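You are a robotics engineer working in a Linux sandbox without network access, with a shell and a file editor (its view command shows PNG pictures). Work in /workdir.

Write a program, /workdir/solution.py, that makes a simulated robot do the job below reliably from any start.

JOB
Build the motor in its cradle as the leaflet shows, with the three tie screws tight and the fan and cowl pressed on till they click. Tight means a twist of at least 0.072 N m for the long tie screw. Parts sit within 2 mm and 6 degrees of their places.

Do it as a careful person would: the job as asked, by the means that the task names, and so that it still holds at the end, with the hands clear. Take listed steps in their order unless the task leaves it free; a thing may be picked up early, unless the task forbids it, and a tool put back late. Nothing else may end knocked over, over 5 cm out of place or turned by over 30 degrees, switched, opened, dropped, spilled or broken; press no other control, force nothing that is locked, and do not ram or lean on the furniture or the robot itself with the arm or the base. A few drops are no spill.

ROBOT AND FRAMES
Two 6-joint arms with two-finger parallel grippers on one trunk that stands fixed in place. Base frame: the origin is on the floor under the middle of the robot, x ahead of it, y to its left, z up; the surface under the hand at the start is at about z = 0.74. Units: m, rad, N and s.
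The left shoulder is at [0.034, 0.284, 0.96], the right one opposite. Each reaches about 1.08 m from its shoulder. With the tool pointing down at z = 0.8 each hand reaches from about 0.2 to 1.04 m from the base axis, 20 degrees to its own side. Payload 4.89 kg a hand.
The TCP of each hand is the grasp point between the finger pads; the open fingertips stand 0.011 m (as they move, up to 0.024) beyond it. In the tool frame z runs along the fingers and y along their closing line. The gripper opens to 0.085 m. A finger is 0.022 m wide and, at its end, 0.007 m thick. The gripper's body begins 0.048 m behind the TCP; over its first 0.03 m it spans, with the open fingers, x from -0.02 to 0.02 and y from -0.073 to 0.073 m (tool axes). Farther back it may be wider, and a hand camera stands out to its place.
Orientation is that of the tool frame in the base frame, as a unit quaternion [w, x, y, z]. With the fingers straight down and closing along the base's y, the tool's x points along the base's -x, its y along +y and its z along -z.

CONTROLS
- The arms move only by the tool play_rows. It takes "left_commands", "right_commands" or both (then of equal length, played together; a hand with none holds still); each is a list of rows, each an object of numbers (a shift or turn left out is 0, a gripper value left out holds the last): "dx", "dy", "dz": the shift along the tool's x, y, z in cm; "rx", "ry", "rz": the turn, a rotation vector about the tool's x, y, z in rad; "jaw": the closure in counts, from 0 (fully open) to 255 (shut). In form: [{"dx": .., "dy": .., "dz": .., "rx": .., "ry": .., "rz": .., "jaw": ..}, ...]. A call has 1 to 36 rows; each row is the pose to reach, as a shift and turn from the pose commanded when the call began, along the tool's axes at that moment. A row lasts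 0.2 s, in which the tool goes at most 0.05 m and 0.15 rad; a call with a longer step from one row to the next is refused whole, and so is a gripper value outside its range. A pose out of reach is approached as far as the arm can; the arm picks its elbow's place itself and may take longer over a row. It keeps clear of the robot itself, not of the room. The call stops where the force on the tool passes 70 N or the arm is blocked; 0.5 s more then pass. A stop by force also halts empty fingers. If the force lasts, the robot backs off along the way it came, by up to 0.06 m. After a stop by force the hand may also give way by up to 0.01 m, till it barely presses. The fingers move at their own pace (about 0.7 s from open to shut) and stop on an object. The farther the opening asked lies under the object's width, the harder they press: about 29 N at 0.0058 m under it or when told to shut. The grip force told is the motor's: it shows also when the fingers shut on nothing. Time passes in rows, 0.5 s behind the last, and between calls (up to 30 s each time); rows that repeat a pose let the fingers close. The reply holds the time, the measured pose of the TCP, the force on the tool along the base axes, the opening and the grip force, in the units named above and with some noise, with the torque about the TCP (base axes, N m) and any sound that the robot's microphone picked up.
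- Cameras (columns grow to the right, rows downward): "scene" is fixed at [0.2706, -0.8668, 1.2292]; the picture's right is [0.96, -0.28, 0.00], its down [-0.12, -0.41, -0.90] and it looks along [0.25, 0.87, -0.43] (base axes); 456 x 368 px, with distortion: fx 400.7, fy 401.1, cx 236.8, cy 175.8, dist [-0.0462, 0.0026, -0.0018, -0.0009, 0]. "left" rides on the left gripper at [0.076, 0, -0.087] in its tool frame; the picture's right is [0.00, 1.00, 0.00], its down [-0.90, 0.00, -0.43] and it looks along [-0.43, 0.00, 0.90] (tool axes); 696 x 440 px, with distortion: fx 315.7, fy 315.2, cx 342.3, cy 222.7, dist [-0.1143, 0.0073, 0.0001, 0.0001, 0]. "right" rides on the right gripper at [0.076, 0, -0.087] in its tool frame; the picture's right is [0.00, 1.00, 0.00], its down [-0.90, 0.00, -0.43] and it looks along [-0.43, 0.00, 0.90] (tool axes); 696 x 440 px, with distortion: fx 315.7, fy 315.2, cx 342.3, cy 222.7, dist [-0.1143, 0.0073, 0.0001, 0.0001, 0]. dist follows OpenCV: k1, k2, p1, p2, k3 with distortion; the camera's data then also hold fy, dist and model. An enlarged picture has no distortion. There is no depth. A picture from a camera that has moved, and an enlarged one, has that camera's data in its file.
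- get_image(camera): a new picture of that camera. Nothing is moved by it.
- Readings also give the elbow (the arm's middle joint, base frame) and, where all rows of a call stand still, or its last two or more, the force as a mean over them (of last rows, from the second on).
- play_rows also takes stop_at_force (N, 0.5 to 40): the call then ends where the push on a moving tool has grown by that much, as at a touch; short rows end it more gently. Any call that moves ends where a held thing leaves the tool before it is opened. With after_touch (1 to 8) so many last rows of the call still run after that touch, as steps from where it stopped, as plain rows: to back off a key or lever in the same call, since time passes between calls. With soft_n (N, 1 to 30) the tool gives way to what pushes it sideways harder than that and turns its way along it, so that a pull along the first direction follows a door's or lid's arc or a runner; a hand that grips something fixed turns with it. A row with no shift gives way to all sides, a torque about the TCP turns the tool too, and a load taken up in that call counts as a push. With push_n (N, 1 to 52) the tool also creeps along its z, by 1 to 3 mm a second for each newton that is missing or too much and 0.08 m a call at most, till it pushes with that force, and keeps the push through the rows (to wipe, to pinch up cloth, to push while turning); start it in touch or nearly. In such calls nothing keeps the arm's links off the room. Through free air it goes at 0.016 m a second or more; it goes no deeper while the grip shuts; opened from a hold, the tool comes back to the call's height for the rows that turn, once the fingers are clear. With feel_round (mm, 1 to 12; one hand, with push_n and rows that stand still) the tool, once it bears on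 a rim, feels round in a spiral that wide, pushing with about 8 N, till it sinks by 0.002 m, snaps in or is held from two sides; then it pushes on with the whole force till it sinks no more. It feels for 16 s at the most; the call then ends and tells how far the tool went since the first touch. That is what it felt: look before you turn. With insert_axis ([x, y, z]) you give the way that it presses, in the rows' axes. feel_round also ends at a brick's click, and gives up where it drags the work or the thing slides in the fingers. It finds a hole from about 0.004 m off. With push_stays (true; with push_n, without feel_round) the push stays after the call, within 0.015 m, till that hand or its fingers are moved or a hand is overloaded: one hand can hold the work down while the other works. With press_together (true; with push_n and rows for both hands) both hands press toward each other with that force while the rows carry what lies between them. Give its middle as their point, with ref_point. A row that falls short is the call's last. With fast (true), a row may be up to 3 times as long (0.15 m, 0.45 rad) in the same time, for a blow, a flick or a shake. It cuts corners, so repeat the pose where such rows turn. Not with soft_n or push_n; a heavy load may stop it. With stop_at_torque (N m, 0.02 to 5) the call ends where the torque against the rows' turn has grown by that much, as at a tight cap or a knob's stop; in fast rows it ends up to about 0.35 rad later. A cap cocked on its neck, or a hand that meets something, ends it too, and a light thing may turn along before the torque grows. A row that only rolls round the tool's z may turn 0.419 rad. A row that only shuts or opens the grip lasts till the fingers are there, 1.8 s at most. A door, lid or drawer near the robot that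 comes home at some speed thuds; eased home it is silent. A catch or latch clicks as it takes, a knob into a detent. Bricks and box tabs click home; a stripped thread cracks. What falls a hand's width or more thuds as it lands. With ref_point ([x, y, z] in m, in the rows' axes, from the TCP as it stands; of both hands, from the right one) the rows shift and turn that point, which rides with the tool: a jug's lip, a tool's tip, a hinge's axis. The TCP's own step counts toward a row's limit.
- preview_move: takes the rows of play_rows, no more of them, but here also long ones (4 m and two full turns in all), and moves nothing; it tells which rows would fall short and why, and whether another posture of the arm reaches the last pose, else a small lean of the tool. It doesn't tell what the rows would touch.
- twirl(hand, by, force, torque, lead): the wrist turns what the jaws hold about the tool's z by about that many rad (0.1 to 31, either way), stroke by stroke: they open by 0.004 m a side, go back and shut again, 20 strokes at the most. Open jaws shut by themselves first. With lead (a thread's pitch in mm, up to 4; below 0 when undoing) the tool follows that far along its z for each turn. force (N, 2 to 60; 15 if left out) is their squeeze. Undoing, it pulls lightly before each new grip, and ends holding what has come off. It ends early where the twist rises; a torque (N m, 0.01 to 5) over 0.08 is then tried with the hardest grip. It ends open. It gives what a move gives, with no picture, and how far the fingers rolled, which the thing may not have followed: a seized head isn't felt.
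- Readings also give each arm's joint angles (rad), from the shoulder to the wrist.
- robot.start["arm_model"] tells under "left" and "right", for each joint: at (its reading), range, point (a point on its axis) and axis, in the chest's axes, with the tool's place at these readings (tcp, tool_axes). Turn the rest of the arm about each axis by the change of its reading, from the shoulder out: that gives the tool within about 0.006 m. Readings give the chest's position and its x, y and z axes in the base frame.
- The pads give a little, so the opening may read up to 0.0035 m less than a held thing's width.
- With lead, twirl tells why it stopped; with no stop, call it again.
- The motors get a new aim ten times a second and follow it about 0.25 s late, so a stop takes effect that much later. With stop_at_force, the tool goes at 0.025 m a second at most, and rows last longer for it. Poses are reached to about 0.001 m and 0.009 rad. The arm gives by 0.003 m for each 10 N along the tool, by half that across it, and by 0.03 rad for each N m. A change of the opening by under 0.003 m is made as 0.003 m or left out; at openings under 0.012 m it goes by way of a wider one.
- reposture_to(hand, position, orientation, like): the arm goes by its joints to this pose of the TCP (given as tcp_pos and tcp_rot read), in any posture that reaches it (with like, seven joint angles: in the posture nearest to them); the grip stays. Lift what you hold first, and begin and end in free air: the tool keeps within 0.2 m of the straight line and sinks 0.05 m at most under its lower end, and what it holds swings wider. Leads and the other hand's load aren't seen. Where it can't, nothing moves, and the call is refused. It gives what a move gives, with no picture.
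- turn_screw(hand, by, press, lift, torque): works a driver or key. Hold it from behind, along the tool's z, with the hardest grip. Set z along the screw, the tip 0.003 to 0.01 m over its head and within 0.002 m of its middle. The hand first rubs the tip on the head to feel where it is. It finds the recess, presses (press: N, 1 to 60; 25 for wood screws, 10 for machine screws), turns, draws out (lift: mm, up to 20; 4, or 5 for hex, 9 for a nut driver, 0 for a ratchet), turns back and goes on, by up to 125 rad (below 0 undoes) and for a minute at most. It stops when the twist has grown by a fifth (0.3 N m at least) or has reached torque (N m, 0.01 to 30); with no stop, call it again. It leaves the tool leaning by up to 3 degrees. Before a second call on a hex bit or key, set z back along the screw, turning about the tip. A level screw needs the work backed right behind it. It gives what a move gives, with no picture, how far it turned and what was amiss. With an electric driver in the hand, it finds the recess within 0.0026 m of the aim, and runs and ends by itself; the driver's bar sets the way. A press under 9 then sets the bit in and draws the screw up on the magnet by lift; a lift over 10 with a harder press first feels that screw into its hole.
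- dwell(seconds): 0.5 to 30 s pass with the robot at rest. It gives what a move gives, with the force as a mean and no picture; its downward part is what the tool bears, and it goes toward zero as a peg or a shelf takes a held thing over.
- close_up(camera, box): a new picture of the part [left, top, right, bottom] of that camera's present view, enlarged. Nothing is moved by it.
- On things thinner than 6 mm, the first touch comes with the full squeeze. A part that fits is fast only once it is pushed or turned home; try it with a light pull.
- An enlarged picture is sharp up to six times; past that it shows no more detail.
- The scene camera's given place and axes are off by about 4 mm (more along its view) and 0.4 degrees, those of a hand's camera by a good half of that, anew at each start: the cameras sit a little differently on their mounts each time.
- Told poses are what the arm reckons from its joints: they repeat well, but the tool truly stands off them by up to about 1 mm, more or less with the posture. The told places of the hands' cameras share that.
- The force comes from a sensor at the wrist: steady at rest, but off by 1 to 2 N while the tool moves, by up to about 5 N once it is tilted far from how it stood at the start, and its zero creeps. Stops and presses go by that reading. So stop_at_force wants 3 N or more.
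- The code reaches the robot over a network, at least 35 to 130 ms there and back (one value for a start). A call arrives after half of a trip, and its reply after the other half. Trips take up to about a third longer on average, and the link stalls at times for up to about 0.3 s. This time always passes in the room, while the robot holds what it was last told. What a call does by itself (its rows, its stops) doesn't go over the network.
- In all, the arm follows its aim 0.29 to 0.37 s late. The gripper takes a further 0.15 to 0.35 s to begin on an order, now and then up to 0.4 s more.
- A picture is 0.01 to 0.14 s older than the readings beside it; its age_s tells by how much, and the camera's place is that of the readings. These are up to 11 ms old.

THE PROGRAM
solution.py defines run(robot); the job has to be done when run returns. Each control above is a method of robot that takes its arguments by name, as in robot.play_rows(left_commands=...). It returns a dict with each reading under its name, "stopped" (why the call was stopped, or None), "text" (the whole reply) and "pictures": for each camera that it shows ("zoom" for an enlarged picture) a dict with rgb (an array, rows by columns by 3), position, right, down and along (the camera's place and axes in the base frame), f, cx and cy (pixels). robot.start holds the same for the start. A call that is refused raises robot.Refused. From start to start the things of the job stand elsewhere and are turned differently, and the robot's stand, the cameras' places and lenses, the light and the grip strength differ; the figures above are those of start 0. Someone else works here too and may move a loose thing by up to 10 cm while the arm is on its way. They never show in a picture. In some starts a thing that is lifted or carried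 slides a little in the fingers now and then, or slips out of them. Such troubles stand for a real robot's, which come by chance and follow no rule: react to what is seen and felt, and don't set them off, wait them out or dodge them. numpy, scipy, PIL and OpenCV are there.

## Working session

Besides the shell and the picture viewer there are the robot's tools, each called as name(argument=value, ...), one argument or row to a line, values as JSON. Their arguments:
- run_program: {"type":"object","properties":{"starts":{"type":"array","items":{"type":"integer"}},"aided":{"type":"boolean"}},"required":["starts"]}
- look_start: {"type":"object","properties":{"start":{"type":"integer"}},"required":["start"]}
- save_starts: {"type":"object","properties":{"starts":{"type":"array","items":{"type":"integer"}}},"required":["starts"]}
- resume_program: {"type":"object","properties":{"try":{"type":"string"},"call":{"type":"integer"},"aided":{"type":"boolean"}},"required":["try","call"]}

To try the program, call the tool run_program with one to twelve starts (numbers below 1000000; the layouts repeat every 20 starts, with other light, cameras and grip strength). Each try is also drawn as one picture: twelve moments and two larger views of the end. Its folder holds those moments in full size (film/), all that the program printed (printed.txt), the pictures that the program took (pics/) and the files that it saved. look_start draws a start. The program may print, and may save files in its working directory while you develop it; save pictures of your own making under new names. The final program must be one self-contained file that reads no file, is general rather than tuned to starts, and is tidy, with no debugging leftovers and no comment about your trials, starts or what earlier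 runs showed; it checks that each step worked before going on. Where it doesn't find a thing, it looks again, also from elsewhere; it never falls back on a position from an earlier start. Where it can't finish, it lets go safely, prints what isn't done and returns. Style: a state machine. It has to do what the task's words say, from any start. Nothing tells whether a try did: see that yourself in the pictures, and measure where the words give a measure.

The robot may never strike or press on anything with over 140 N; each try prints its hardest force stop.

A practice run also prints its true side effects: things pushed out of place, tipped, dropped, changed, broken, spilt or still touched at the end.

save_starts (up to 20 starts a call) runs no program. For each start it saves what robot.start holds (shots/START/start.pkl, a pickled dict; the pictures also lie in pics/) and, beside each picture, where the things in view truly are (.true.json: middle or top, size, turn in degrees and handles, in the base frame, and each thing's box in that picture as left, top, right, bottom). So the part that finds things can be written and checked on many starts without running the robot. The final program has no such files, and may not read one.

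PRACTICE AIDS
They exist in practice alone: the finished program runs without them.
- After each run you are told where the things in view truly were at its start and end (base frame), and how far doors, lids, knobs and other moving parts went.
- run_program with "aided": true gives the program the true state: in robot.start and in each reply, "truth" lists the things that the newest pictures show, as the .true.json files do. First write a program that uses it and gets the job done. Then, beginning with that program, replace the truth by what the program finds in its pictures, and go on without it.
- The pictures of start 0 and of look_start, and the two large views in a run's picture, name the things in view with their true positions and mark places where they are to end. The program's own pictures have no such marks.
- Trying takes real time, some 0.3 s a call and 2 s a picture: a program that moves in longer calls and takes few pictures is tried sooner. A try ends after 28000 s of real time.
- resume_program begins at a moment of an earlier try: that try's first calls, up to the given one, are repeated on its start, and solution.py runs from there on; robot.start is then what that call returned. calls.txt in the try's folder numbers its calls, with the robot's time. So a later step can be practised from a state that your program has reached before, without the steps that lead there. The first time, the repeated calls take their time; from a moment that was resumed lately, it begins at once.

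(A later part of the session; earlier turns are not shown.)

```bash
cd /workdir; cat src/e_bench.py; sed -n 1,330p src/f_task.py
```

```text
# --------------------------------------------------------------------- bench

COUNTS = {CRADLE: 1, FLANGE: 1, BEARING: 2, STATOR: 1, ROTOR: 1, SHIELD: 1, SCREW: 3, DRIVER: 1, SEAL: 1, FAN: 1,
          COWL: 1}


class Thing:
    """A shape at a pose.  One that waits stands upright on the table or in its stand."""

    def __init__(self, shape, pose, waits=True, worth=0.0, seen=None):
        self.shape, self.pose, self.waits = shape, pose, waits
        self.worth, self.seen = worth, seen           # how well it showed; to which arm, at which camera pose

    def stand(self):
        return standing(self.shape, self.pose) if self.waits else []

    def overlaps(self, other):
        return norm((self.pose.p - other.pose.p)[:2]) < 0.8 * (self.shape.radius + other.shape.radius)


def underside(opening):
    """Points on the lowest faces of the gripper, its camera and the wrist, in the tool frame."""
    half, tip = opening / 2 / MM, fingertip_reach(opening) / MM
    faces = [(-11, 11, half, half + 7, tip), (-11, 11, half, half + 14, tip - 6),
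             (-20, 20, half, half + 31, tip - 40), (-20, 20, 0, half / 2 + 52, tip - 56), (-20, 20, 0, 73, tip - 70),
             (-55, 100, 0, 20, -80), (-38, 38, 0, 38, -95), (-110, 110, 0, 110, -185)]
    points = [(x, side * y, z) for x0, x1, y0, y1, z in faces for side in (-1, 1)
              for x in np.linspace(x0, x1, 9) for y in np.linspace(y0, y1, 5)]
    return np.array(points) * MM


class Bench:
    """What is known to be on the table: waiting things, their stands, and the motor as far as it is built."""

    def __init__(self):
        self.loose, self.built, self.stands = [], [], []

    def having(self, shape):
        return [thing for thing in self.loose if thing.shape is shape]

    def missing(self):
        known = [thing.shape for thing in self.loose + self.built]
        return [shape for shape, count in COUNTS.items() if known.count(shape) < count]

    def topmost(self, shape):
        return [thing for thing in self.stands + self.built if thing.shape is shape][-1]

    def solids(self, but=None):
        things = [thing for thing in self.loose + self.built + self.stands if thing is not but]
        return [(thing.shape, thing.pose) for thing in things] + sum((thing.stand() for thing in self.loose), [])

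    def forget(self, thing):
        self.loose = [other for other in self.loose if other is not thing]
        self.built = [other for other in self.built if other is not thing]

    def take(self, thing):
        """Notes that a thing has left its place, and that its stand stays."""
        self.forget(thing)
        for stand in (Thing(*solid) for solid in thing.stand()):
            if not any(stand.overlaps(other) for other in self.stands):
                self.stands.append(stand)

    def learn(self, arm, view, shapes):
        """Takes in the things of these shapes that an arm's view shows; the best fit explains a place."""
        seen = []
        for shape in shapes:
            for fit in sightings(view, shape, arm.table, COUNTS[shape] + 3):
                cover, apart = apartness(view, shape, fit.pose)
                worth = fit.score * cover * (cover * min(apart + 0.2, 0.85) if shape is SCREW else apart)
                if fit.score > 0.42 and worth > 0.3:
                    seen.append(Thing(shape, fit.pose, worth=worth, seen=(arm, view.told)))
        kept = []
        for thing in sorted(self.loose + seen, key=lambda thing: -thing.worth):
            alike = sum(other.shape is thing.shape for other in kept + self.built)
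            if alike < COUNTS[thing.shape] and not any(thing.overlaps(other) for other in kept + self.built):
                kept.append(thing)
        self.loose = kept

    def correct(self):
        """Moves the waiting things to where the cameras would have seen them, had they been calibrated."""
        for thing in self.loose:
            (arm, told), top = thing.seen, UP * thing.shape.height
            camera = told * arm.mount
            ray = camera.R @ told.local(thing.pose.at(top))
            thing.pose.p = camera.p + ray * (arm.table + thing.shape.sunk + top[2] - camera.p[2]) / ray[2] - top

    def riddles(self, view, table):
        """How much each pixel shows something on the table that no known thing explains; from 1 on it counts."""
        uv = view.pixels()
        strange = view.strangeness(uv) / 1.4
        _, labels = cv2.connectedComponents(np.uint8(strange > 1))
        beyond = np.unique(labels[~within(WORK_AREA, view.on_level(uv, table))])
        return strange * ~np.isin(labels, beyond) * ~view.covered(self.solids() + view.blockers, 6)

    def floor(self, points, table):
        """How high the table or the known things are under the points."""
        posts = self.posts()
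        beside = gaps(points.reshape(-1, 3), posts)[0]
        return np.where(beside < 0, posts[:, -1], table).max(1).reshape(points.shape[:-1])

    def landing(self, view, pixel, table):
        """Where the ray through a pixel first meets a known thing or the table."""
        points = np.array([view.on_level(pixel, level) for level in table + np.arange(160, -1, -2) * MM])
        return points[np.argmax(points[:, 2] < self.floor(points, table) + 1 * MM)]

    def posts(self, but=None):
        """All solids as upright prisms with round corners: x, y, yaw, two half widths, rounding and top."""
        rows = []
        for shape, pose in self.solids(but) + [(FAR_SIDE, Pose(UP * TABLE))]:
            for x, y, _, outer, _, top in shape.tubes:
                rows.append([*pose.at([x, y, 0])[:2], 0, 0, 0, outer, pose.p[2] + top])
            for low, high, axes in shape.boxes:
                box = pose * Pose(axes @ (low + high) / 2, axes)
                rows.append([*box.p[:2], box.yaw, *(high - low)[:2] / 2, 0, pose.p[2] + high[2]])
        return np.array(rows).reshape(-1, 7)


def gaps(points, posts):
    """How far each point is beside and above each post."""
    x, y, yaw, length, width, rounding, top = posts.T
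    offset = (points[:, :1] - x + 1j * (points[:, 1:2] - y)) * np.exp(-1j * yaw)
    along, across = np.abs(offset.real) - length, np.abs(offset.imag) - width
    beside = np.hypot(np.maximum(along, 0), np.maximum(across, 0)) + np.minimum(np.maximum(along, across), 0)
    return beside - rounding, points[:, 2:] - top


def clearance(points, posts):
    return float(np.maximum(*gaps(points, posts)).min(initial=1.0))

# ---------------------------------------------------------------------- steps

class Grasp:
    """Where the fingers take a part.  Lengths are given in mm, angles in degrees.

    width, height: the width that is gripped, and the height on the part that the fingertips aim at.
    yaws: the first hand yaw against an upright part that suits the fingers, and how it repeats.
    turns: the hand's yaws against the axis of a part that lies.
    spare, pinch: how much wider than the part the fingers open, and how much narrower they are told to shut.
    tip: a part that lay isn't handed over but put down again, tipped up by that much.
    """

    def __init__(self, width, height, yaws=(0, 0), turns=(0,), spare=14, pinch=9, tip=None):
        self.width, self.point = width * MM, UP * height * MM
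        self.yaws, self.turns, self.tip = np.multiply(yaws, DEG), np.multiply(turns, DEG), tip and tip * DEG
        self.opening, self.shut = (width + spare) * MM, max(width - pinch, 0) * MM


def drawing(width, height, turns=(0, 180), spare=14):
    """A grasp that only draws a lying part out of a tight place."""
    return Grasp(width, height, turns=turns, spare=spare, tip=0)


class Step:
    """How one part is taken and set.  Lengths are given in mm, forces in N.

    top: the grasp from above.  sides: the grasps for when it has fallen over, the best first.
    base, spot: the thing that it is aimed at, and the place on that.
    seat, lead: the height of its foot over the table when set, and how much higher it first meets its base.
    short, drop: how far over its seat it may be let go, and the height over its seat that it is lowered to.
    push: the force that it is lowered with, if not by the grip's strength.
    press: the opening and the force with which the fingertips push it home; clicks: it clicks as it gets there.
    """

    def __init__(self, shape, top, sides, base, seat, lead, short=2, drop=-8, spot=(0, 0), push=None, press=None,
                 clicks=False):
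        self.shape, self.top, self.sides, self.base = shape, top, sides, base
        self.seat, self.lead, self.short, self.drop = np.array([seat, lead, short, drop]) * MM
        self.spot, self.push, self.press, self.clicks = np.array([*spot, 0]) * MM, push, press, clicks


BEARING_GRASPS = Grasp(26, 2.5), [Grasp(26, 4, turns=(0, 180), tip=45)]
SCREW_GRASPS = Grasp(8.8, 47), [Grasp(5, 28), *(drawing(6, height, spare=10) for height in (28, 12, 52)),
                                drawing(67, 33.5, (-90, 90), 9), drawing(6, 3, spare=10), drawing(6, 64, spare=10)]
STEPS = [
    Step(FLANGE, Grasp(32.8, 14.8, (0, 60), spare=10), [], CRADLE, 31, 11),
    Step(BEARING, *BEARING_GRASPS, FLANGE, 47, 6, short=5.5, press=(13, 25)),
    Step(STATOR, Grasp(58, 38), [Grasp(58, 20)], FLANGE, 41, 14),
    Step(ROTOR, Grasp(9, 99), [Grasp(31, 56), drawing(31, 56), drawing(9, 18), drawing(9, 108)], STATOR, 15.3, 92),
    Step(BEARING, *BEARING_GRASPS, ROTOR, 103.8, 42, short=12, press=(13, 25)),
    Step(SHIELD, Grasp(34.4, 31), [], ROTOR, 87, 39),
    *(Step(SCREW, *SCREW_GRASPS, SHIELD, 54.5, 59, short=36, drop=27, spot=spot, push=4, press=(0, 4))
      for spot in Shape.spots(BOSSES)),
    Step(DRIVER, Grasp(30, 149, (0, 90), pinch=30),
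         [Grasp(26, 120), drawing(31, 182), drawing(6, 75), drawing(6, 35)], HOLDER, 2, 72, short=20),
    Step(SEAL, Grasp(20, 2, pinch=3), [Grasp(20, 4.5, turns=(0, 180), pinch=4, tip=45)], ROTOR, 124, 22, short=15,
         drop=8, push=12, press=(13, 12)),
    Step(FAN, Grasp(46, 2, (22.5, 45)), [Grasp(46, 4, (22.5, 45))], ROTOR, 133.7, 12, short=6, press=(13, 30),
         clicks=True),
    Step(COWL, Grasp(58, 14), [Grasp(58, 12)], SHIELD, 113, 34, short=6, press=(0, 30), clicks=True),
]
SCREW_STEPS = [step for step in STEPS if step.shape is SCREW]

# Places of the left hand; those of the right are mirrored.
LOOKOUTS = [(0.36, 0.24, 1.12), (0.45, 0.2, 1.14), (0.4, 0.38, 1.1), (0.4, 0.08, 1.1)]
PARK = (0.38, 0.58, 1.12)
HANDOVER, HANDOVER_YAW = (0.35, 0.15, 0.99), 68 * DEG

CALIBRATION = [(0.26, 0, 0, 0), (0.2, 0, 12, 0), (0.21, 90, 30, 0), (0.21, -90, 10, 0), (0.23, 130, 35, 0),
               (0.24, 45, 55, 30), (0.22, 0, 35, 0)]    # distance, yaw, slant and pitch of the views of the cradle
LEANS = np.array([0, -12, 12, -20, 20, -30, 30]) * DEG  # for a part that an upright hand can't get at
STEEPEST = 2.0                                          # the slope at which a carried part rises and sinks
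SURE, LIKELY = 0.36, 0.17                               # scores of the fit of a lost part
FALLEN_OVER = 50 * DEG                                  # a part tilted by more is taken across and handed over
HOVER = 18 * MM                                         # how high over its base a part is aimed before it is lowered
FREE_RUN = 30                                           # rad that a screw turns with its head still off the shield
SETTLING = 1.5                                          # rad that the driver may turn on a screw that is tight
TWIST = 0.12                                            # N m, well over what counts as tight
SETBACKS = 14                                           # how many one step may have


class Trouble(Exception):
    """Something that the job can't go on with."""


class Builder:
    """The state machine: each state is a method that returns the next state."""

    def __init__(self, robot):
        self.robot = robot
        self.arms = {side: Arm(robot, side) for side in ("left", "right")}
        self.arm = self.arms["left"]                     # the arm in work; the other is parked, or is the giver
        self.bench = Bench()
        self.todo = list(STEPS)
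        self.screws_due = SCREW_STEPS * 3                # all are run down, then drawn tight, then tried
        self.thing = None                                # the part in work
        self.picker = self.grasp = self.approach = None  # the arm that takes it, and how: the hand's yaw and lean
        self.hold = None                                 # its pose in the tool frame while it is held
        self.giver = None                                # the arm that holds it out to the other
        self.before = None                               # the arm, its pose and its view of the motor without the part
        self.bad_yaws = []                               # those at which a grip of this part has failed
        self.blanks = []                                 # places where a grip has shut on nothing
        self.setbacks = self.misses = 0                  # of this step; since the part was last gripped
        self.aside = np.zeros(3)                         # how far from the aim the part is tried after its misses

    def run(self):
        state = self.survey
        try:
            while state:
                state = state()
        except (Trouble, self.robot.Refused) as trouble:
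            self.give_up(trouble)

    @property
    def step(self):
        return self.todo[0]

    def again(self, state, why):
        """Counts a setback and goes on with the state that mends it."""
        why = f"the {self.step.shape.name} {why}"
        self.setbacks += 1
        if self.setbacks > SETBACKS:
            raise Trouble(why)
        print(why + "; trying again")
        return state

    def lost(self):
        return self.again(self.search, "has slipped out of the fingers")

    # ------------------------------------------------------------ moving about

    def other(self, arm):
        return self.arms["right" if arm.side == "left" else "left"]

    def use(self, arm):
        """Hands the work to an arm and parks the other."""
        if arm is not self.arm:
            self.travel(self.arm.mirrored(PARK))
            self.arm = arm

    def travel(self, goal, opening=None):
        """Goes to the goal over the things on the way, and tells whether it got there.

        The empty hand goes in an arch.  A part is carried low, so that it takes no harm if it falls.
        """
        arm, posts = self.arm, self.bench.posts(self.thing if self.hold else None)
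        body, margin = underside(max(arm.opening, opening or 0)), (22 if self.hold else 13) * MM
        if self.hold:
            hull = self.thing.shape.hull(self.hold)
            body = np.vstack([body, hull, hull + UP * (self.leeway() - HOVER)])
        poses, lifts = [arm.aim] + arm.line(arm.aim, goal, 0.015), []
        for points in (pose.at(body) for pose in poses):
            beside, above = gaps(points, posts)
            lifts.append(margin - 3 * MM - above[beside < margin].min(initial=points[:, 2].min() - arm.table))
        lifts, places = np.array(lifts), np.array([pose.p for pose in poses])
        if self.hold:
            lifts[[0, -1]] = np.maximum(lifts[[0, -1]], 0)
            apart = np.linalg.norm(places[:, None, :2] - places[:, :2], axis=-1)
            lifts = np.max(places[:, 2] + lifts - STEEPEST * apart, axis=1) - places[:, 2]
        else:
            lifts = arch(np.maximum(lifts, 0))
        bends = np.nonzero(np.r_[1, np.abs(np.diff(lifts, 2)) > 0.3 * MM, 1])[0]
        return arm.move(*(poses[k].raised(lifts[k]) for k in bends), goal,
                        jaw=None if opening is None else jaw_count(opening))

    def view_of(self, point, radius, yaws, slant):
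        """Goes to where least is hidden round a point, of the places at these yaws, and takes an enlarged picture."""
        arm, posts = self.arm, self.bench.posts()
        ring = point + SCREW.rim(np.arange(8) * np.pi / 4) * radius
        poses = [arm.viewpoint(point, distance, yaw, slant) for distance in (0.28, 0.35, 0.45) for yaw in yaws]
        poses = [pose for pose in poses if pose.p[2] > arm.table + self.thing.shape.height + 60 * MM
                 and clearance(pose.at(underside(0.085)), posts) > 25 * MM] or poses[-1:]
        poses.sort(key=lambda pose: hidden((ring + point) / 2, pose.at(arm.seat.p), self.bench.solids()).sum() // 2)
        self.travel(next((pose for pose in poses if arm.reaches(pose)), poses[0]), 0.085)
        return self.look(ring, 5 * MM)

    def side_view(self, point, radius, yaw=0.0):
        return self.view_of(point, radius, yaw + np.array([-70, 70, -105, 105]) * DEG * self.arm.sign, 30 * DEG)

    def look(self, points, margin):
        view = self.arm.look(points, margin)
        if self.hold:
            view.blockers.append((self.thing.shape, self.held()))
        if self.giver:
            view.blockers.append((fingers(self.giver.opening), self.giver.pose))
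        return view

    def measure(self, thing, shift, reach, angles=(0.2, 0.2, 4), sure=1.0):
        """Fits a thing anew near where it was; a sure fit replaces its pose."""
        shape = thing.shape
        view = self.look(shape.hull(thing.pose), reach + 3 * MM)
        spread = slack(shift, angles)
        variants = shape.turns(thing.pose) if reach > 10 * MM else None
        fit = match(view, shape, thing.pose, spread, self.bench.solids(thing), reach, variants)
        if fit.score > shape.sure * sure:
            thing.pose = fit.pose
        return fit.score > shape.sure * sure

    def verify(self, spread, least, reach, yaw=0.0):
        """The pose of the part in work as views of its top from two sides have it; None if it doesn't show there."""
        pose, shape, solids = self.thing.pose, self.thing.shape, self.bench.solids(self.thing)
        top, radius = pose.at(UP * shape.height), shape.radius + 0.25 * min(shape.height, 0.1) + 10 * MM
        second, first = self.side_view(top, radius, yaw), self.view_of(top, radius, [yaw], 0.3)
        fit = match(first, shape, pose, spread, solids, 7 * MM, shape.turns(pose))
        fit = confirmed(first, second, shape, fit.pose, solids)
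        return fit.pose if fit.score > least and norm(fit.pose.at(UP * shape.height) - top) < reach else None

    # ------------------------------------------------------- getting to know it

    def scan(self, shapes):
        """Looks for waiting things from where the hand is: widely first, then closely at what is left unexplained."""
        arm, bench = self.arm, self.bench
        wide = arm.picture([110, 0, 574, 293])
        bench.learn(arm, wide, [shape for shape in shapes if shape not in (SCREW, DRIVER)])
        if set(shapes) & set(bench.missing()):
            bench.learn(arm, arm.overview(), [shape for shape in bench.missing() if shape is not SCREW])
        for patch in patches(bench.riddles(wide, arm.table)):
            if set(shapes) & set(bench.missing()):
                bench.learn(arm, arm.look(wide.on_level(corners(patch), arm.table), 10 * MM), bench.missing())

    def lookouts(self):
        """Goes from one place with a view of the table to the next."""
        for place in LOOKOUTS:
            for arm in (self.arm, self.other(self.arm)):
                self.use(arm)
                self.travel(arm.mirrored(place), 0.085)
                yield

    def survey(self):
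        for _ in self.lookouts():
            self.scan(self.bench.missing())
            if not self.bench.missing():
                return self.calibrate
        raise Trouble("not found: " + ", ".join(shape.name for shape in self.bench.missing()))

    def calibrate(self):
        """Finds how each camera sits on its hand from views of the cradle."""
        cradle = self.bench.having(CRADLE)[0]
        for arm in (self.arms["right"], self.arms["left"]):
            self.use(arm)
            views = []
            for distance, yaw, slant, pitch in CALIBRATION:
                angles = np.array([-yaw * arm.sign, slant, pitch]) * DEG
                pose = arm.viewpoint(cradle.pose.at(UP * 0.034), distance, *angles)
                if clearance(pose.at(underside(arm.opening)), self.bench.posts()) > 12 * MM and self.travel(pose):
                    views.append(arm.look(CRADLE.hull(cradle.pose), 8 * MM))
            cradle.pose.p[2] = TABLE
            arm.mount, cradle.pose, agreeing = calibrated(views, CRADLE, cradle.pose)
            if agreeing < 3:
                raise Trouble("the cradle doesn't show well enough to calibrate the cameras")
            arm.table = cradle.pose.p[2]
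        self.bench.forget(cradle)
        self.bench.correct()
        self.bench.built.append(cradle)
        self.bench.stands.append(Thing(PLATE, cradle.pose))
        return self.choose

    # ---------------------------------------------------- finding a lost part

    def search(self):
        """Looks for a part that is gone: in its stand, then from one place after the other till it is sure of it."""
        thing, shape, bench = self.thing, self.thing.shape, self.bench
        best = Fit(self.held() if self.hold else thing.pose)
        last, self.hold = best.pose.at(shape.middle), None
        self.arm.move(self.arm.aim.raised(0.06), step=0.02)
        self.dismiss_giver()
        bench.forget(thing)
        if thing.stand():
            bench.loose.insert(0, thing)
            least = shape.sure * 0.97 ** self.setbacks
            if self.doubt(thing.pose) < 2 and self.verify(slack((1, 1, 0.5), (1, 1, 3)), least, 4 * MM):
                return self.choose
            bench.take(thing)
        for view, change in self.outlooks(last):
            if not shape.stand and self.stands_somewhere(shape):
                return self.choose
            for fit in self.examine(view, change):
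                middle = fit.pose.at(shape.middle)
                fit.score *= within(FALL_AREA, middle) * 0.7 ** self.doubt(fit.pose)
                fit.score /= 1 + (norm((middle - last)[:2]) / 0.5) ** 2
                best = max(best, fit, key=lambda fit: fit.score)
                if best.score > SURE:
                    return self.adopt(best.pose)
            if best.score > LIKELY and not self.doubt(best.pose):
                return self.adopt(best.pose)
        if best.score < LIKELY:
            self.setbacks += SETBACKS // 3
            return self.again(self.search, "isn't to be found")
        return self.adopt(best.pose)

    def stands_somewhere(self, shape):
        """Whether a lost part shows upright on the table from where the hand is."""
        known = self.bench.having(shape)
        self.scan([shape])
        for thing in self.bench.having(shape):
            if thing not in known and self.doubt(thing.pose) > 1:
                self.bench.forget(thing)
        return shape not in self.bench.missing()

    def doubt(self, pose):
        """How often a grip has found nothing there."""
        return sum(norm(pose.at(self.thing.shape.middle) - blank) < 8 * MM for blank in self.blanks)

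    def outlooks(self, last):
        """Goes to the motor, to the last place of the part and all over the table.  Yields views and what is new."""
        arm, pose, before = self.before
        places = [(arm, pose), (self.arm, self.arm.viewpoint([*last[:2], arm.table], 0.38, 0, 10 * DEG))]
        for viewer, place in places[::1 if norm((last - self.place().p)[:2]) < 0.2 else -1]:
            self.use(viewer)
            self.travel(place, 0.085)
            view = self.arm.overview()
            yield view, changes(before, view, arm.table) if place is pose else self.bench.riddles(view, arm.table)
        for _ in self.lookouts():
            view = self.arm.overview()
            yield view, self.bench.riddles(view, arm.table)

    def examine(self, view, change):
        """Yields fits of the lost part on the patches of a change, each made from two sides."""
        arm, bench, shape, solids = self.arm, self.bench, self.thing.shape, self.bench.solids()
        change, seats = change * within(FALL_AREA, view.on_level(view.pixels(), arm.table)), self.seats()
        leads = [(patch, arm.look(view.on_level(corners(patch), arm.table), 15 * MM)) for patch in patches(change, 3)]
        for patch, close in leads:
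            pixel = np.argwhere(patch).mean(0)[::-1]
            spot, ground = bench.landing(view, pixel, arm.table), view.on_level(pixel, arm.table)
            levels = [arm.table] + [spot[2]] * int(spot[2] > arm.table + 8 * MM)
            inner = view.read(np.float32(patch), view.project(close.camera.p + close.rays(close.pixels()))) > 0.5
            if not inner.any():
                continue
            poses = [] if shape.slender else hunt(close, shape, inner, levels, solids)
```

```bash
cd /workdir; sed -n 331,817p src/f_task.py
```

```text
            near = [seat for seat in seats if overlap(close, shape, seat, inner, solids) > 0.3]
            if near:
                variants = [pose for seat in near for pose in shape.turns(seat)]
                spread = slack((2, 2, 2), (2, 2, 3), lever=-shape.middle)
                poses.insert(0, match(close, shape, near[0], spread, solids, 5 * MM, variants).pose)
            if poses:
                second = self.side_view(poses[0].at(shape.middle), max(shape.height / 2, shape.radius) + 15 * MM)
                fits = [confirmed(close, second, shape, pose, solids) for pose in poses]
                yield max(fits, key=lambda fit: fit.score)
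            if shape.slender:
                middle, radius = (spot + ground) / 2, 0.7 * shape.height + 15 * MM
                views = self.view_of(middle, radius, [0], 15 * DEG), self.side_view(middle, radius)
                marks = [(view, np.float32(np.where(patch, 1, np.minimum(view.marked(solids, 2), 0))))]
                marks += [(one, one.marked(solids, int(1.5 * MM * one.scale(middle)))) for one in views]
                yield lying(marks, shape, levels, lambda points: bench.floor(points, arm.table))

    def seats(self):
        """The poses in which the part may have stuck on the way to its place; the rotor may lean in the stator."""
        shape, place = self.thing.shape, self.place()
        leans = [yawed(k * np.pi / 4) @ turn([tilt * DEG, 0, 0]) @ UP for k in range(8) for tilt in (10, 20)]
        return [swung(place.raised(height), shape.middle, axis) for axis in [UP] + leans * (shape is ROTOR)
                for height in np.arange(0, self.step.lead + 2 * MM, (4 if shape.slender else 2) * MM)]

    def adopt(self, pose):
        """Takes the lost part to be at a pose."""
        shape = self.thing.shape
        if shape.reversible and pose.tilt > np.pi / 2:
            pose = pose * Pose(2 * shape.middle, DOWN)
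        waits = pose.tilt < 4 * DEG and pose.p[2] < self.arm.table + 3 * MM and not shape.stand
        self.bench.loose.insert(0, Thing(shape, Pose(pose.p, yawed(pose.yaw)) if waits else pose, waits=waits))
        return self.choose

    # ---------------------------------------------------------- taking a part

    def choose(self):
        """Settles which part is next, and with which hand and how it can be taken."""
        if not self.todo:
            return self.finish
        step = self.step
        thing = self.thing = self.bench.having(step.shape)[0]
        if not thing.waits and self.in_place(step.short if step.press and not self.misses else 2 * MM):
            return self.settle_in
        arms = sorted(self.arms.values(), key=lambda arm: -arm.sign * thing.pose.p[1])
        for self.grasp, self.picker in product([step.top] if thing.pose.tilt < FALLEN_OVER else step.sides, arms):
            if thing.waits:
                thing.pose.p[2] = self.picker.table + step.shape.sunk
            for self.approach in self.approaches():
                hand = self.grip_pose()[0]
                self.use(self.picker)
                if self.picker.reaches(hand.raised(0.2), hand.moved([-10 * MM, 0, 0])):
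                    return self.sight
        raise Trouble(f"the {step.shape.name} lies where no hand can take it")

    def approaches(self):
        """For each lean of the hand at which the fingers have room, the yaw with most room and least turn."""
        pose, grasp, leans = self.thing.pose, self.grasp, LEANS
        yaws = turned = np.arange(-10, 11) * 15 * DEG
        if grasp is not self.step.top and abs(pose.tilt - np.pi / 2) > 8 * DEG:
            leans = LEANS + np.clip(pose.tilt - np.pi / 2, -30 * DEG, 30 * DEG)
        if self.lies():
            turned = np.repeat([0, -12 * DEG, 12 * DEG], len(grasp.turns))
            yaws = wrap(np.arctan2(-pose.R[1, 2], -pose.R[0, 2]) + np.tile(grasp.turns, 3) + turned)
            turned = np.abs(turned) * 3 + np.abs(yaws) / 3
        for lean in leans:
            rooms = [min(self.grip_pose((yaw, lean))[1], 12 * MM) - (angle / 0.8) ** 2 * MM
                     - 15 * MM * sum(abs(wrap(yaw - bad, np.pi)) < 25 * DEG for bad in self.bad_yaws)
                     for yaw, angle in zip(yaws, turned)]
            if max(rooms) > -np.inf:
                yield yaws[np.argmax(rooms)], lean

    def lies(self):
        return FALLEN_OVER <= self.thing.pose.tilt < np.pi - FALLEN_OVER

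    def grip_pose(self, approach=None):
        """The hand's pose on the part, as deep as there is room for; and how much room the fingers have there."""
        grasp, pose, (yaw, lean) = self.grasp, self.thing.pose, approach or self.approach
        first, period = grasp.yaws
        if period and not self.lies():
            yaw += wrap(pose.yaw + first - yaw, period)
        axes, tip = tool(pose.p, yaw, lean).R, UP * fingertip_reach(grasp.width)
        if grasp is self.step.top:
            axes = swing(UP, pose.R[:, 2]) @ axes
            start, way, play = pose.at(grasp.point), -axes[:, 2], self.thing.shape.height - grasp.point[2] - 3 * MM
        else:
            tip[0] = np.clip(lean / (15 * DEG), -1, 1) * 10 * MM        # the lowest corner of the pads
            start, way, play = pose.at(grasp.point) - UP * 10 * MM, UP, 8.6 * MM
        posts, open_hand, shut_hand = self.bench.posts(self.thing), underside(grasp.opening), underside(grasp.width)
        posts = posts[gaps(start[None], posts)[0][0] < 0.25]
        for back in np.r_[np.arange(0, min(play, 10 * MM), 0.5 * MM), np.arange(10 * MM, play, 3 * MM)]:
            hand = Pose(start + way * back, axes) * Pose(-tip)
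            if hand.at(shut_hand)[:, 2].min() > self.picker.table + 0.7 * MM:
                room = clearance(hand.at(open_hand), posts)
                if room > 0.7 * MM:
                    return hand, room - back
        return hand, -np.inf

    def sight(self):
        """Measures what the part is to go on, with the hand that will bring it and at the yaw that it will have."""
        step, hand = self.step, self.grip_pose()[0]
        self.use(self.picker if self.grasp is step.top else self.other(self.picker))
        arm, base = self.arm, self.bench.topmost(SHIELD if step.shape is DRIVER else step.base)
        keyed = step.shape.period and self.grasp is step.top and step.shape is not DRIVER
        yaw = heading(self.hand_for(0, hand.inverse() * self.thing.pose)) if keyed else 0
        self.travel(arm.viewpoint(self.bench.topmost(CRADLE).pose.at(UP * 0.034), 0.27, yaw, 12 * DEG), 0.085)
        self.measure(base, (1, 1, 0.3), 4 * MM, (0.5, 0.5, 1))
        if not self.setbacks:
            self.before = arm, arm.aim, arm.overview()
            self.before[2].blockers.append((step.shape, self.thing.pose))
        self.use(self.picker)
        return self.locate

    def locate(self):
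        """Comes down over the part.  One that waits is measured from afar and again just before the grip."""
        thing, grasp = self.thing, self.grasp
        top = thing.shape.hull(thing.pose)[:, 2].max() - thing.pose.at(grasp.point)[2] + 10 * MM
        far = max(top + 20 * MM, self.arm.table + 85 * MM - thing.pose.at(grasp.point)[2])
        for height, shift, reach in ((far, 3, 14 * MM), (top + 4 * MM, 2, 4 * MM)):
            self.travel(self.grip_pose()[0] * Pose(-UP * height), grasp.opening)
            if thing.waits and not self.measure(thing, (shift, shift, 0.3), reach, sure=0.9 ** self.setbacks):
                return self.again(self.search, "isn't where it was")
        return self.grip

    def grip(self):
        """Goes round the part by feel, shuts the fingers and lifts it."""
        arm, grasp, thing, from_top = self.arm, self.grasp, self.thing, self.grasp is self.step.top
        goal = self.grip_pose()[0]
        above = goal * Pose(UP * goal.local(arm.aim.p)[2])
        arm.move(above)
        if not arm.move(goal.raised(0 if from_top else -5 * MM), step=0.005, stop_at_force=6):
            if goal.local(arm.pose.p)[2] < -3 * MM:
                self.bad_yaws.append(heading(goal))
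                return self.missed(above, "is in the fingers' way")
            goal = goal * Pose(UP * (goal.local(arm.pose.p)[2] - 0.6 * MM))
            arm.move(goal)
        arm.settle(goal)
        arm.grip(grasp.shut)
        if not self.gripping():
            arm.grip(grasp.opening)
            self.blanks.append(thing.pose.at(thing.shape.middle))
            return self.missed(above, "didn't come between the fingers")
        hold = arm.pose.inverse() * thing.pose
        endwise = abs(hold.R[1, 2]) > 0.7
        hold = swung(hold, grasp.point, unit(hold.R[:, 2] * ([0, 1, 0] if endwise else [1, 0, 1])))
        hold.p[1] += np.mean(arm.middles or [0]) - hold.at(grasp.point)[1]
        self.dismiss_giver()
        self.hold, self.misses, self.aside, stand = hold, 0, np.zeros(3), thing.stand()
        arm.clicks = self.other(arm).clicks = 0
        self.bench.take(thing)
        arm.move(arm.aim.raised(self.leeway() + thing.shape.stand.height + 2 * MM if stand else 12 * MM), step=0.01)
        if not self.gripping():
            return self.lost()
        if not from_top:
            return self.present if grasp.tip is None else self.set_down
        return self.set_down if self.approach[1] else self.aim_driver if thing.shape is DRIVER else self.carry

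    def missed(self, above, why):
        """Draws back from a grip that has failed."""
        self.arm.move(above)
        return self.again((self.take_back if self.setbacks % 2 else self.offer) if self.giver else self.search, why)

    def gripping(self, arm=None, grasp=None):
        arm, width = arm or self.arm, (grasp or self.grasp).width
        return abs(arm.opening - width) < 4.5 * MM and arm.opening > 0.7 * width and arm.squeeze > 2

    def clicked(self):
        return self.step.clicks and any(arm.clicks for arm in self.arms.values())

    def held(self):
        return self.arm.pose * self.hold

    def leeway(self):
        """The room that is kept under the held part, which may slide down in the fingers."""
        above = self.thing.shape.height - self.grasp.point[2]
        return float(np.clip(above * (self.grasp is self.step.top), HOVER, 32 * MM))

    def check_hold(self):
        """Measures how the part sits in the fingers, where it may have slid down.  Returns whether it shows there."""
        arm, shape, guess = self.arm, self.thing.shape, self.held()
        view = arm.look(np.vstack([shape.hull(guess), shape.hull(guess.raised(10 * MM - self.leeway()))]), 3 * MM)
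        pivot = self.grasp.point + UP * min(18 * MM, (shape.height - self.grasp.point[2]) / 2)
        spread = slack((0.6, 0.6, 0.2 if shape is DRIVER else 1.2), (0.3, 1.5, 3), arm.pose.R, -guess.R @ pivot)
        swings = [swung(guess, pivot, turn(arm.pose.R[:, 1] * angle * DEG) @ guess.R[:, 2])
                  for angle in ((-3, -1.5, 0, 1.5, 3) if shape.slender else (0,))]
        depths = range(-10 if shape is DRIVER else -2, round(self.leeway() / MM) + 1, 2)
        shifts = [(arm.pose.R[:, 0] * along - UP * depth) * MM
                  for depth in depths for along in {0, round(depth / 4), -round(depth / 4)}]
        slides = [Pose(pose.p + shift, pose.R @ yawed(angle * DEG))
                  for pose in swings for shift in shifts for angle in ((-4, 0, 4) if shape.period else (0,))]
        still, slid = (match(view, shape, guess, spread, reach=2.5 * MM, variants=poses, tries=tries)
                       for poses, tries in ((swings, 4), (slides, 8)))
        fit = slid if slid.score > still.score + 0.05 else still
        if fit.score > shape.sure:
            self.hold = arm.pose.inverse() * fit.pose
            arm.middles.append(self.hold.at(pivot)[1])
        return fit.score > shape.sure

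    def lower(self, depth, force=None):
        """Goes down till the part meets more than the fingers can push without sliding on it."""
        self.arm.move(self.arm.aim.raised(-depth), step=0.0015, stop_at_force=force or max(0.38 * self.arm.squeeze, 4))
        self.arm.rest()

    def let_go(self):
        self.thing.pose, self.hold = self.held(), None
        self.arm.grip(self.grasp.opening)

    def resting_place(self):
        """The hand's pose that has the part in its stand, or on a free place of the table that both hands reach."""
        arm, shape, held, from_top = self.arm, self.thing.shape, self.held(), self.grasp is self.step.top
        if from_top and shape.stand:
            return Pose(self.bench.topmost(shape.stand).pose.p + UP * shape.sunk, yawed(held.yaw)) * self.hold.inverse()
        yaw = 0 if from_top or self.grasp.tip else np.arctan2(self.hold.R[1, 2], self.hold.R[0, 2]) / 2
        lean = max(self.approach[1] - (self.grasp.tip or 0), -45 * DEG)
        axes = yawed(held.yaw) if from_top else tool(held.p, yaw, lean).R @ self.hold.R
        hull, posts = shape.hull(Pose(R=axes)), self.bench.posts()
        offset = np.r_[hull.mean(0)[:2], hull[:, 2].min()]
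        grid = np.mgrid[0.34:0.52:0.02, -0.4:0.41:0.02, :1].reshape(3, -1).T + UP * arm.table
        for place in sorted(grid, key=lambda place: norm(place - held.p)):
            hand, points = Pose(place - offset, axes) * self.hold.inverse(), hull + place - offset
            later = tool(hand.p) if from_top else tool(place + UP * 20 * MM, -yaw)
            body = np.vstack([points, hand.at(underside(self.grasp.opening)), later.at(underside(0.085))])
            if points[:, 0].min() > 0.29 and clearance(body, posts) > 18 * MM:
                if arm.reaches(later.raised(0.2), later.moved([-25 * MM, 0, 0]), hand):
                    return hand
        raise Trouble(f"there is no place to put the {shape.name} down")

    def put_down(self):
        """Brings the part down on a resting place.  Returns whether it got there."""
        goal, stand = self.resting_place(), self.grasp is self.step.top and self.thing.shape.stand
        height = self.leeway() + 2 * MM + (stand.height if stand else 0)
        if self.travel(goal.raised(height)):
            self.lower(height + 8 * MM, 5)
        return self.arm.pose.p[2] < goal.p[2] + self.leeway()

    def set_down(self):
        """Puts the part down, to take it anew."""
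        arm, thing = self.arm, self.thing
        rests = self.put_down()
        if not self.gripping():
            return self.lost()
        if not rests:
            return self.again(self.set_down, "doesn't come down on its resting place")
        self.let_go()
        if self.grasp is not self.step.top:
            return self.again(self.search, "had to be laid down")
        thing.pose, thing.waits = Pose(thing.pose.p, yawed(thing.pose.yaw)), True
        self.bench.loose.insert(0, thing)
        arm.move(arm.aim.raised(thing.shape.height + 15 * MM - self.grasp.point[2]))
        return self.choose

    # ------------------------------------------- handing a fallen part over

    def present(self):
        """Turns the hand till the part that lay is upright, where the other hand can take it from above."""
        arm, axis = self.arm, self.hold.R[:, 2]
        pitch = -abs(np.arctan2(-axis[0], -axis[2]))
        place = arm.mirrored(HANDOVER).p + UP * 0.27 * max(-np.cos(pitch), 0)
        yaw = HANDOVER_YAW * arm.sign
        arrived = self.travel(tool(place, yaw, self.approach[1])) and arm.move(tool(place, yaw, pitch))
        if not self.gripping():
            return self.lost()
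        if not arrived:
            return self.again(self.set_down, "didn't get to the other hand")
        self.thing.pose, self.hold = self.held(), None
        self.giver, self.arm = arm, self.other(arm)
        return self.offer

    def offer(self):
        """Measures the part that is held out from two sides, and plans a grip with the fingers across the giver's."""
        giver, thing = self.giver, self.thing
        giver.rest()
        if not self.gripping(giver, self.step.sides[0]):
            return self.lost()
        self.grasp, self.approach = self.step.top, ((HANDOVER_YAW - np.pi / 2) * giver.sign, 0)
        spread = slack((4, 1, 3), (3, 2, 0.3), giver.pose.R, -thing.pose.R @ self.step.sides[0].point)
        seen = self.verify(spread, LIKELY, 15 * MM, self.approach[0])
        if seen:
            thing.pose = swung(seen, UP * thing.shape.height, thing.pose.R[:, 2])
        self.travel(self.grip_pose()[0].raised(0.13))
        return self.locate

    def take_back(self):
        """The giver keeps a part that the other hand can't get hold of, to lay it down."""
        self.arm.move(self.arm.aim.raised(0.13))
        self.use(self.giver)
        self.hold, self.grasp, self.giver = self.arm.pose.inverse() * self.thing.pose, self.step.sides[0], None
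        axis = self.hold.R[:, 2]
        self.approach = 0, np.clip(np.arctan2(axis[2], axis[0]), -30 * DEG, 30 * DEG)
        self.arm.move(tool(self.arm.aim.p, heading(self.arm.aim), self.approach[1]))
        return self.set_down

    def dismiss_giver(self):
        """The hand that held the part out lets go, draws back and parks."""
        if self.giver:
            giver, self.giver = self.giver, None
            park = giver.mirrored(PARK)
            giver.grip(self.step.sides[0].opening)
            giver.move(giver.aim * Pose(-UP * 0.07), step=0.02)
            giver.move(giver.aim * Pose(-UP * 0.05), tool(park.p, heading(giver.aim)), park)

    # --------------------------------------------------------- setting a part

    def place(self):
        """The pose that the part is to have, but for a yaw that it may differ by."""
        step, base = self.step, self.bench.topmost(self.step.base)
        mouth = min(self.arm.table + step.seat + step.lead - base.pose.p[2], base.shape.height)
        keyed = self.thing if step.shape is DRIVER else self.bench.topmost(FLANGE if step.shape is SHIELD else CRADLE)
        return Pose([*base.pose.at(step.spot + UP * mouth)[:2], self.arm.table + step.seat], yawed(keyed.pose.yaw))

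    def in_place(self, short):
        """Whether the part is at its place, or at most that far over it."""
        shape, pose, place = self.step.shape, self.thing.pose, self.place()
        off = pose.at(shape.middle) - place.at(shape.middle)
        askew = max(pose.tilt, abs(wrap(pose.yaw - place.yaw, shape.period)) if shape.period else 0)
        return norm(off[:2]) < 2.5 * MM + shape.height / 40 and -3 * MM < off[2] < short and askew < 6 * DEG

    def hand_for(self, height, hold=None):
        """The hand's pose that holds the part upright over its place, that high over its seat."""
        shape, place, hold = self.step.shape, self.place(), hold or self.hold
        yaw = -heading(hold.inverse())
        if shape.period:
            yaw = self.thing.pose.yaw if self.thing.waits else yaw
            yaw += wrap(place.yaw - yaw, shape.period)
        return Pose(place.p + UP * height, yawed(yaw)) * hold.inverse()

    def carry(self):
        """Brings the part over its place and measures how it sits in the fingers."""
        step = self.step
        arrived = self.travel(self.hand_for(step.lead + self.leeway() + 6 * MM))
        if not self.gripping():
            return self.lost()
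        if not arrived:
            return self.again(self.carry, "didn't get to its place")
        if step.shape is not SCREW:
            self.check_hold()
        if self.misses or step.shape is DRIVER:
            self.measure(self.bench.topmost(step.base), (1, 1, 0.3), 3 * MM, (0.2, 0.2, 1))
        return self.insert

    def insert(self):
        """Lowers the part by feel, and lets go once it is far enough in."""
        arm, step = self.arm, self.step
        start = self.hand_for(step.lead + HOVER).moved(self.aside)
        arm.move(start, step=0.01)
        arm.settle(start, self.hold.p, (0.35 if step.shape is SCREW else 0.6) * MM)
        opening = arm.opening
        self.lower(step.lead + HOVER - step.drop, step.push)
        if not self.gripping():
            return self.lost()
        high = self.held().p[2] - self.place().p[2]
        if step.shape is SEAL and arm.opening < opening + 0.5 * MM:     # on the shaft, it spreads the fingers
            arm.move(start, step=0.01)
            return self.again(self.set_down, "doesn't go on the shaft")
        if high > step.short and not self.clicked():
            arm.move(start, step=0.01)
            return self.aim_aside(slid=high > step.lead + 4 * MM)
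        self.let_go()
        self.misses = 0
        return self.settle_in

    def aim_aside(self, slid):
        """After a miss the aim goes round in a spiral, or to and fro along the pads if the part has slid on them."""
        self.misses += 1
        if slid:
            self.aside = self.arm.aim.R[:, 0] * 2 * MM * (-1) ** self.misses * ((self.misses + 1) // 2)
        else:
            self.aside = yawed(2.4 * self.misses)[:, 0] * 0.9 * MM * np.sqrt(self.misses)
        anew = self.misses == 4 and not self.step.shape.stand
        return self.again(self.set_down if anew else self.carry, "doesn't go in")

    def settle_in(self):
        """Notes the part as part of the motor, or the driver as back in its holder."""
        thing = self.thing
        self.bench.forget(thing)
        thing.waits = thing.shape is DRIVER
        (self.bench.loose if thing.waits else self.bench.built).append(thing)
        return self.press if self.step.press else self.check

    def press(self):
        """Pushes the part home with the fingertips, and feels how high it sits then."""
        arm, step, thing = self.arm, self.step, self.thing
        opening, force = step.press[0] * MM, step.press[1]
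        start = fingertips(thing.pose.at(UP * (thing.shape.height + 6 * MM)), opening, heading(arm.aim))
        if norm((arm.aim.p - start.p)[:2]) > 5 * MM:
            self.travel(start.raised(15 * MM))
        arm.move(start.raised(max(arm.aim.p[2] - start.p[2], 0)))
        arm.grip(opening)
        for harder in (1, 1.5):
            arm.move(start)
            arm.move(start.raised(self.place().p[2] - thing.pose.p[2] - 10 * MM - harder * force * 0.3 * MM),
                     step=0.001, stop_at_force=harder * force)
            arm.rest()
            high = arm.pose.p[2] - fingertip_reach(arm.opening) - thing.shape.height - self.place().p[2]
            if step.clicks and not self.clicked():
                home = harder > 1 and high < 0.8 * MM
            else:
                home = high < 1.8 * MM
            if home and high > -3 * MM:
                return self.check
        self.misses += 1
        return self.again(self.search, "doesn't sit home")

    def check(self):
        """Draws the hand back and looks whether the part sits at its place."""
        arm, step, thing = self.arm, self.step, self.thing
        thing.pose.p[2] = arm.table + step.seat
        clear = fingertips(thing.pose.at(UP * (max(thing.shape.height, 30 * MM) + 25 * MM)), 0, heading(arm.aim))
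        arm.move(arm.aim.raised(max(clear.p[2] - arm.aim.p[2], 0)))
        self.travel(clear, 0.07)
        shows = step.shape is SCREW or self.measure(thing, (2, 2, 1), 6 * MM, sure=0.75) and self.in_place(4 * MM)
        if not shows:
            return self.again(self.search, "doesn't show at its place")
        if step.shape is not DRIVER or not self.screws_due:
            self.todo.pop(0)
            self.setbacks, self.bad_yaws, self.blanks = 0, [], []
        return self.choose

    # ------------------------------------------------------------ the screws

    def over_screw(self, height):
        """The upright hand's pose with the driver's tip that high over the top of a loose screw."""
        step = self.screws_due[0]
        head = self.bench.topmost(SHIELD).pose.at(step.spot + UP * 26 * MM)
        head[2] = self.arm.table + step.seat + SCREW.height + height
        return tool(head - DOWN @ self.hold.p)

    def aim_driver(self):
        """Holds the driver over the next screw and measures its tip; one that sits askew goes back to be taken anew."""
        arm = self.arm
        if not self.screws_due:
            return self.carry
        arrived = self.travel(self.over_screw(24 * MM))
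        if not self.gripping():
            return self.lost()
        if not arrived:
            return self.again(self.aim_driver, "didn't get to the screw")
        if not self.check_hold():
            return self.again(self.carry, "doesn't show in the fingers")
        slid = self.hold.p[2] - self.grasp.point[2] - fingertip_reach(arm.opening)
        askew = norm(self.hold.p[:2]) > 7 * MM or abs(slid) > 10 * MM
        return self.again(self.carry, "sits askew in the fingers") if askew else self.tighten

    def tighten(self):
        """Feels for the next screw and turns it.  It is tight once it takes the twist without turning."""
        arm, start = self.arm, self.over_screw(14 * MM)
        arm.move(start.raised(arm.aim.p[2] - start.p[2]), start, step=0.015)
        arm.settle(start, self.hold.p)
        if arm.move(arm.aim.raised(-28 * MM), step=0.001, stop_at_force=4) or not self.gripping():
            arm.move(start, step=0.005)
            return self.again(self.carry, "doesn't meet the screw") if self.gripping() else self.lost()
        arm.move(arm.aim.raised(6 * MM))
        turned, wanted = 0, FREE_RUN if len(self.screws_due) > 2 * len(SCREW_STEPS) else 2 * FREE_RUN
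        for _ in range(5):
            turned += arm.turn_screw(by=wanted - turned, press=10, lift=4, torque=TWIST)
            if arm.stopped or wanted - turned < 5:
                break
        tight = "twist has grown" in (arm.stopped or "") and turned < SETTLING
        arm.move(arm.aim.raised(24 * MM), step=0.005)
        screw = self.screws_due.pop(0)
        if tight or len(self.screws_due) >= len(SCREW_STEPS):
            return self.aim_driver
        doubtful = SCREW_STEPS if turned > SETTLING else [screw]      # turning one may slacken the others
        self.screws_due += [other for other in doubtful if other not in self.screws_due]
        return self.again(self.aim_driver, "didn't find the screw tight")

    # -------------------------------------------------------------- the ends

    def finish(self):
        self.travel(self.arm.mirrored(PARK))
        print("The motor is built.")

    def give_up(self, trouble):
        """Tells what isn't done, puts down what is held and parks."""
        print(f"Stopped: {trouble}. Not done: " + ", ".join(step.shape.name for step in self.todo))
        try:
            if self.giver:
                self.take_back()
            if self.hold:
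                self.put_down()
                self.let_go()
            self.arm.move(self.arm.aim.raised(0.08), step=0.02)
            self.travel(self.arm.mirrored(PARK), 0.085)
        except (Trouble, self.robot.Refused) as further:
            print(f"The hand stays where it is: {further}.")


def run(robot):
    Builder(robot).run()
```

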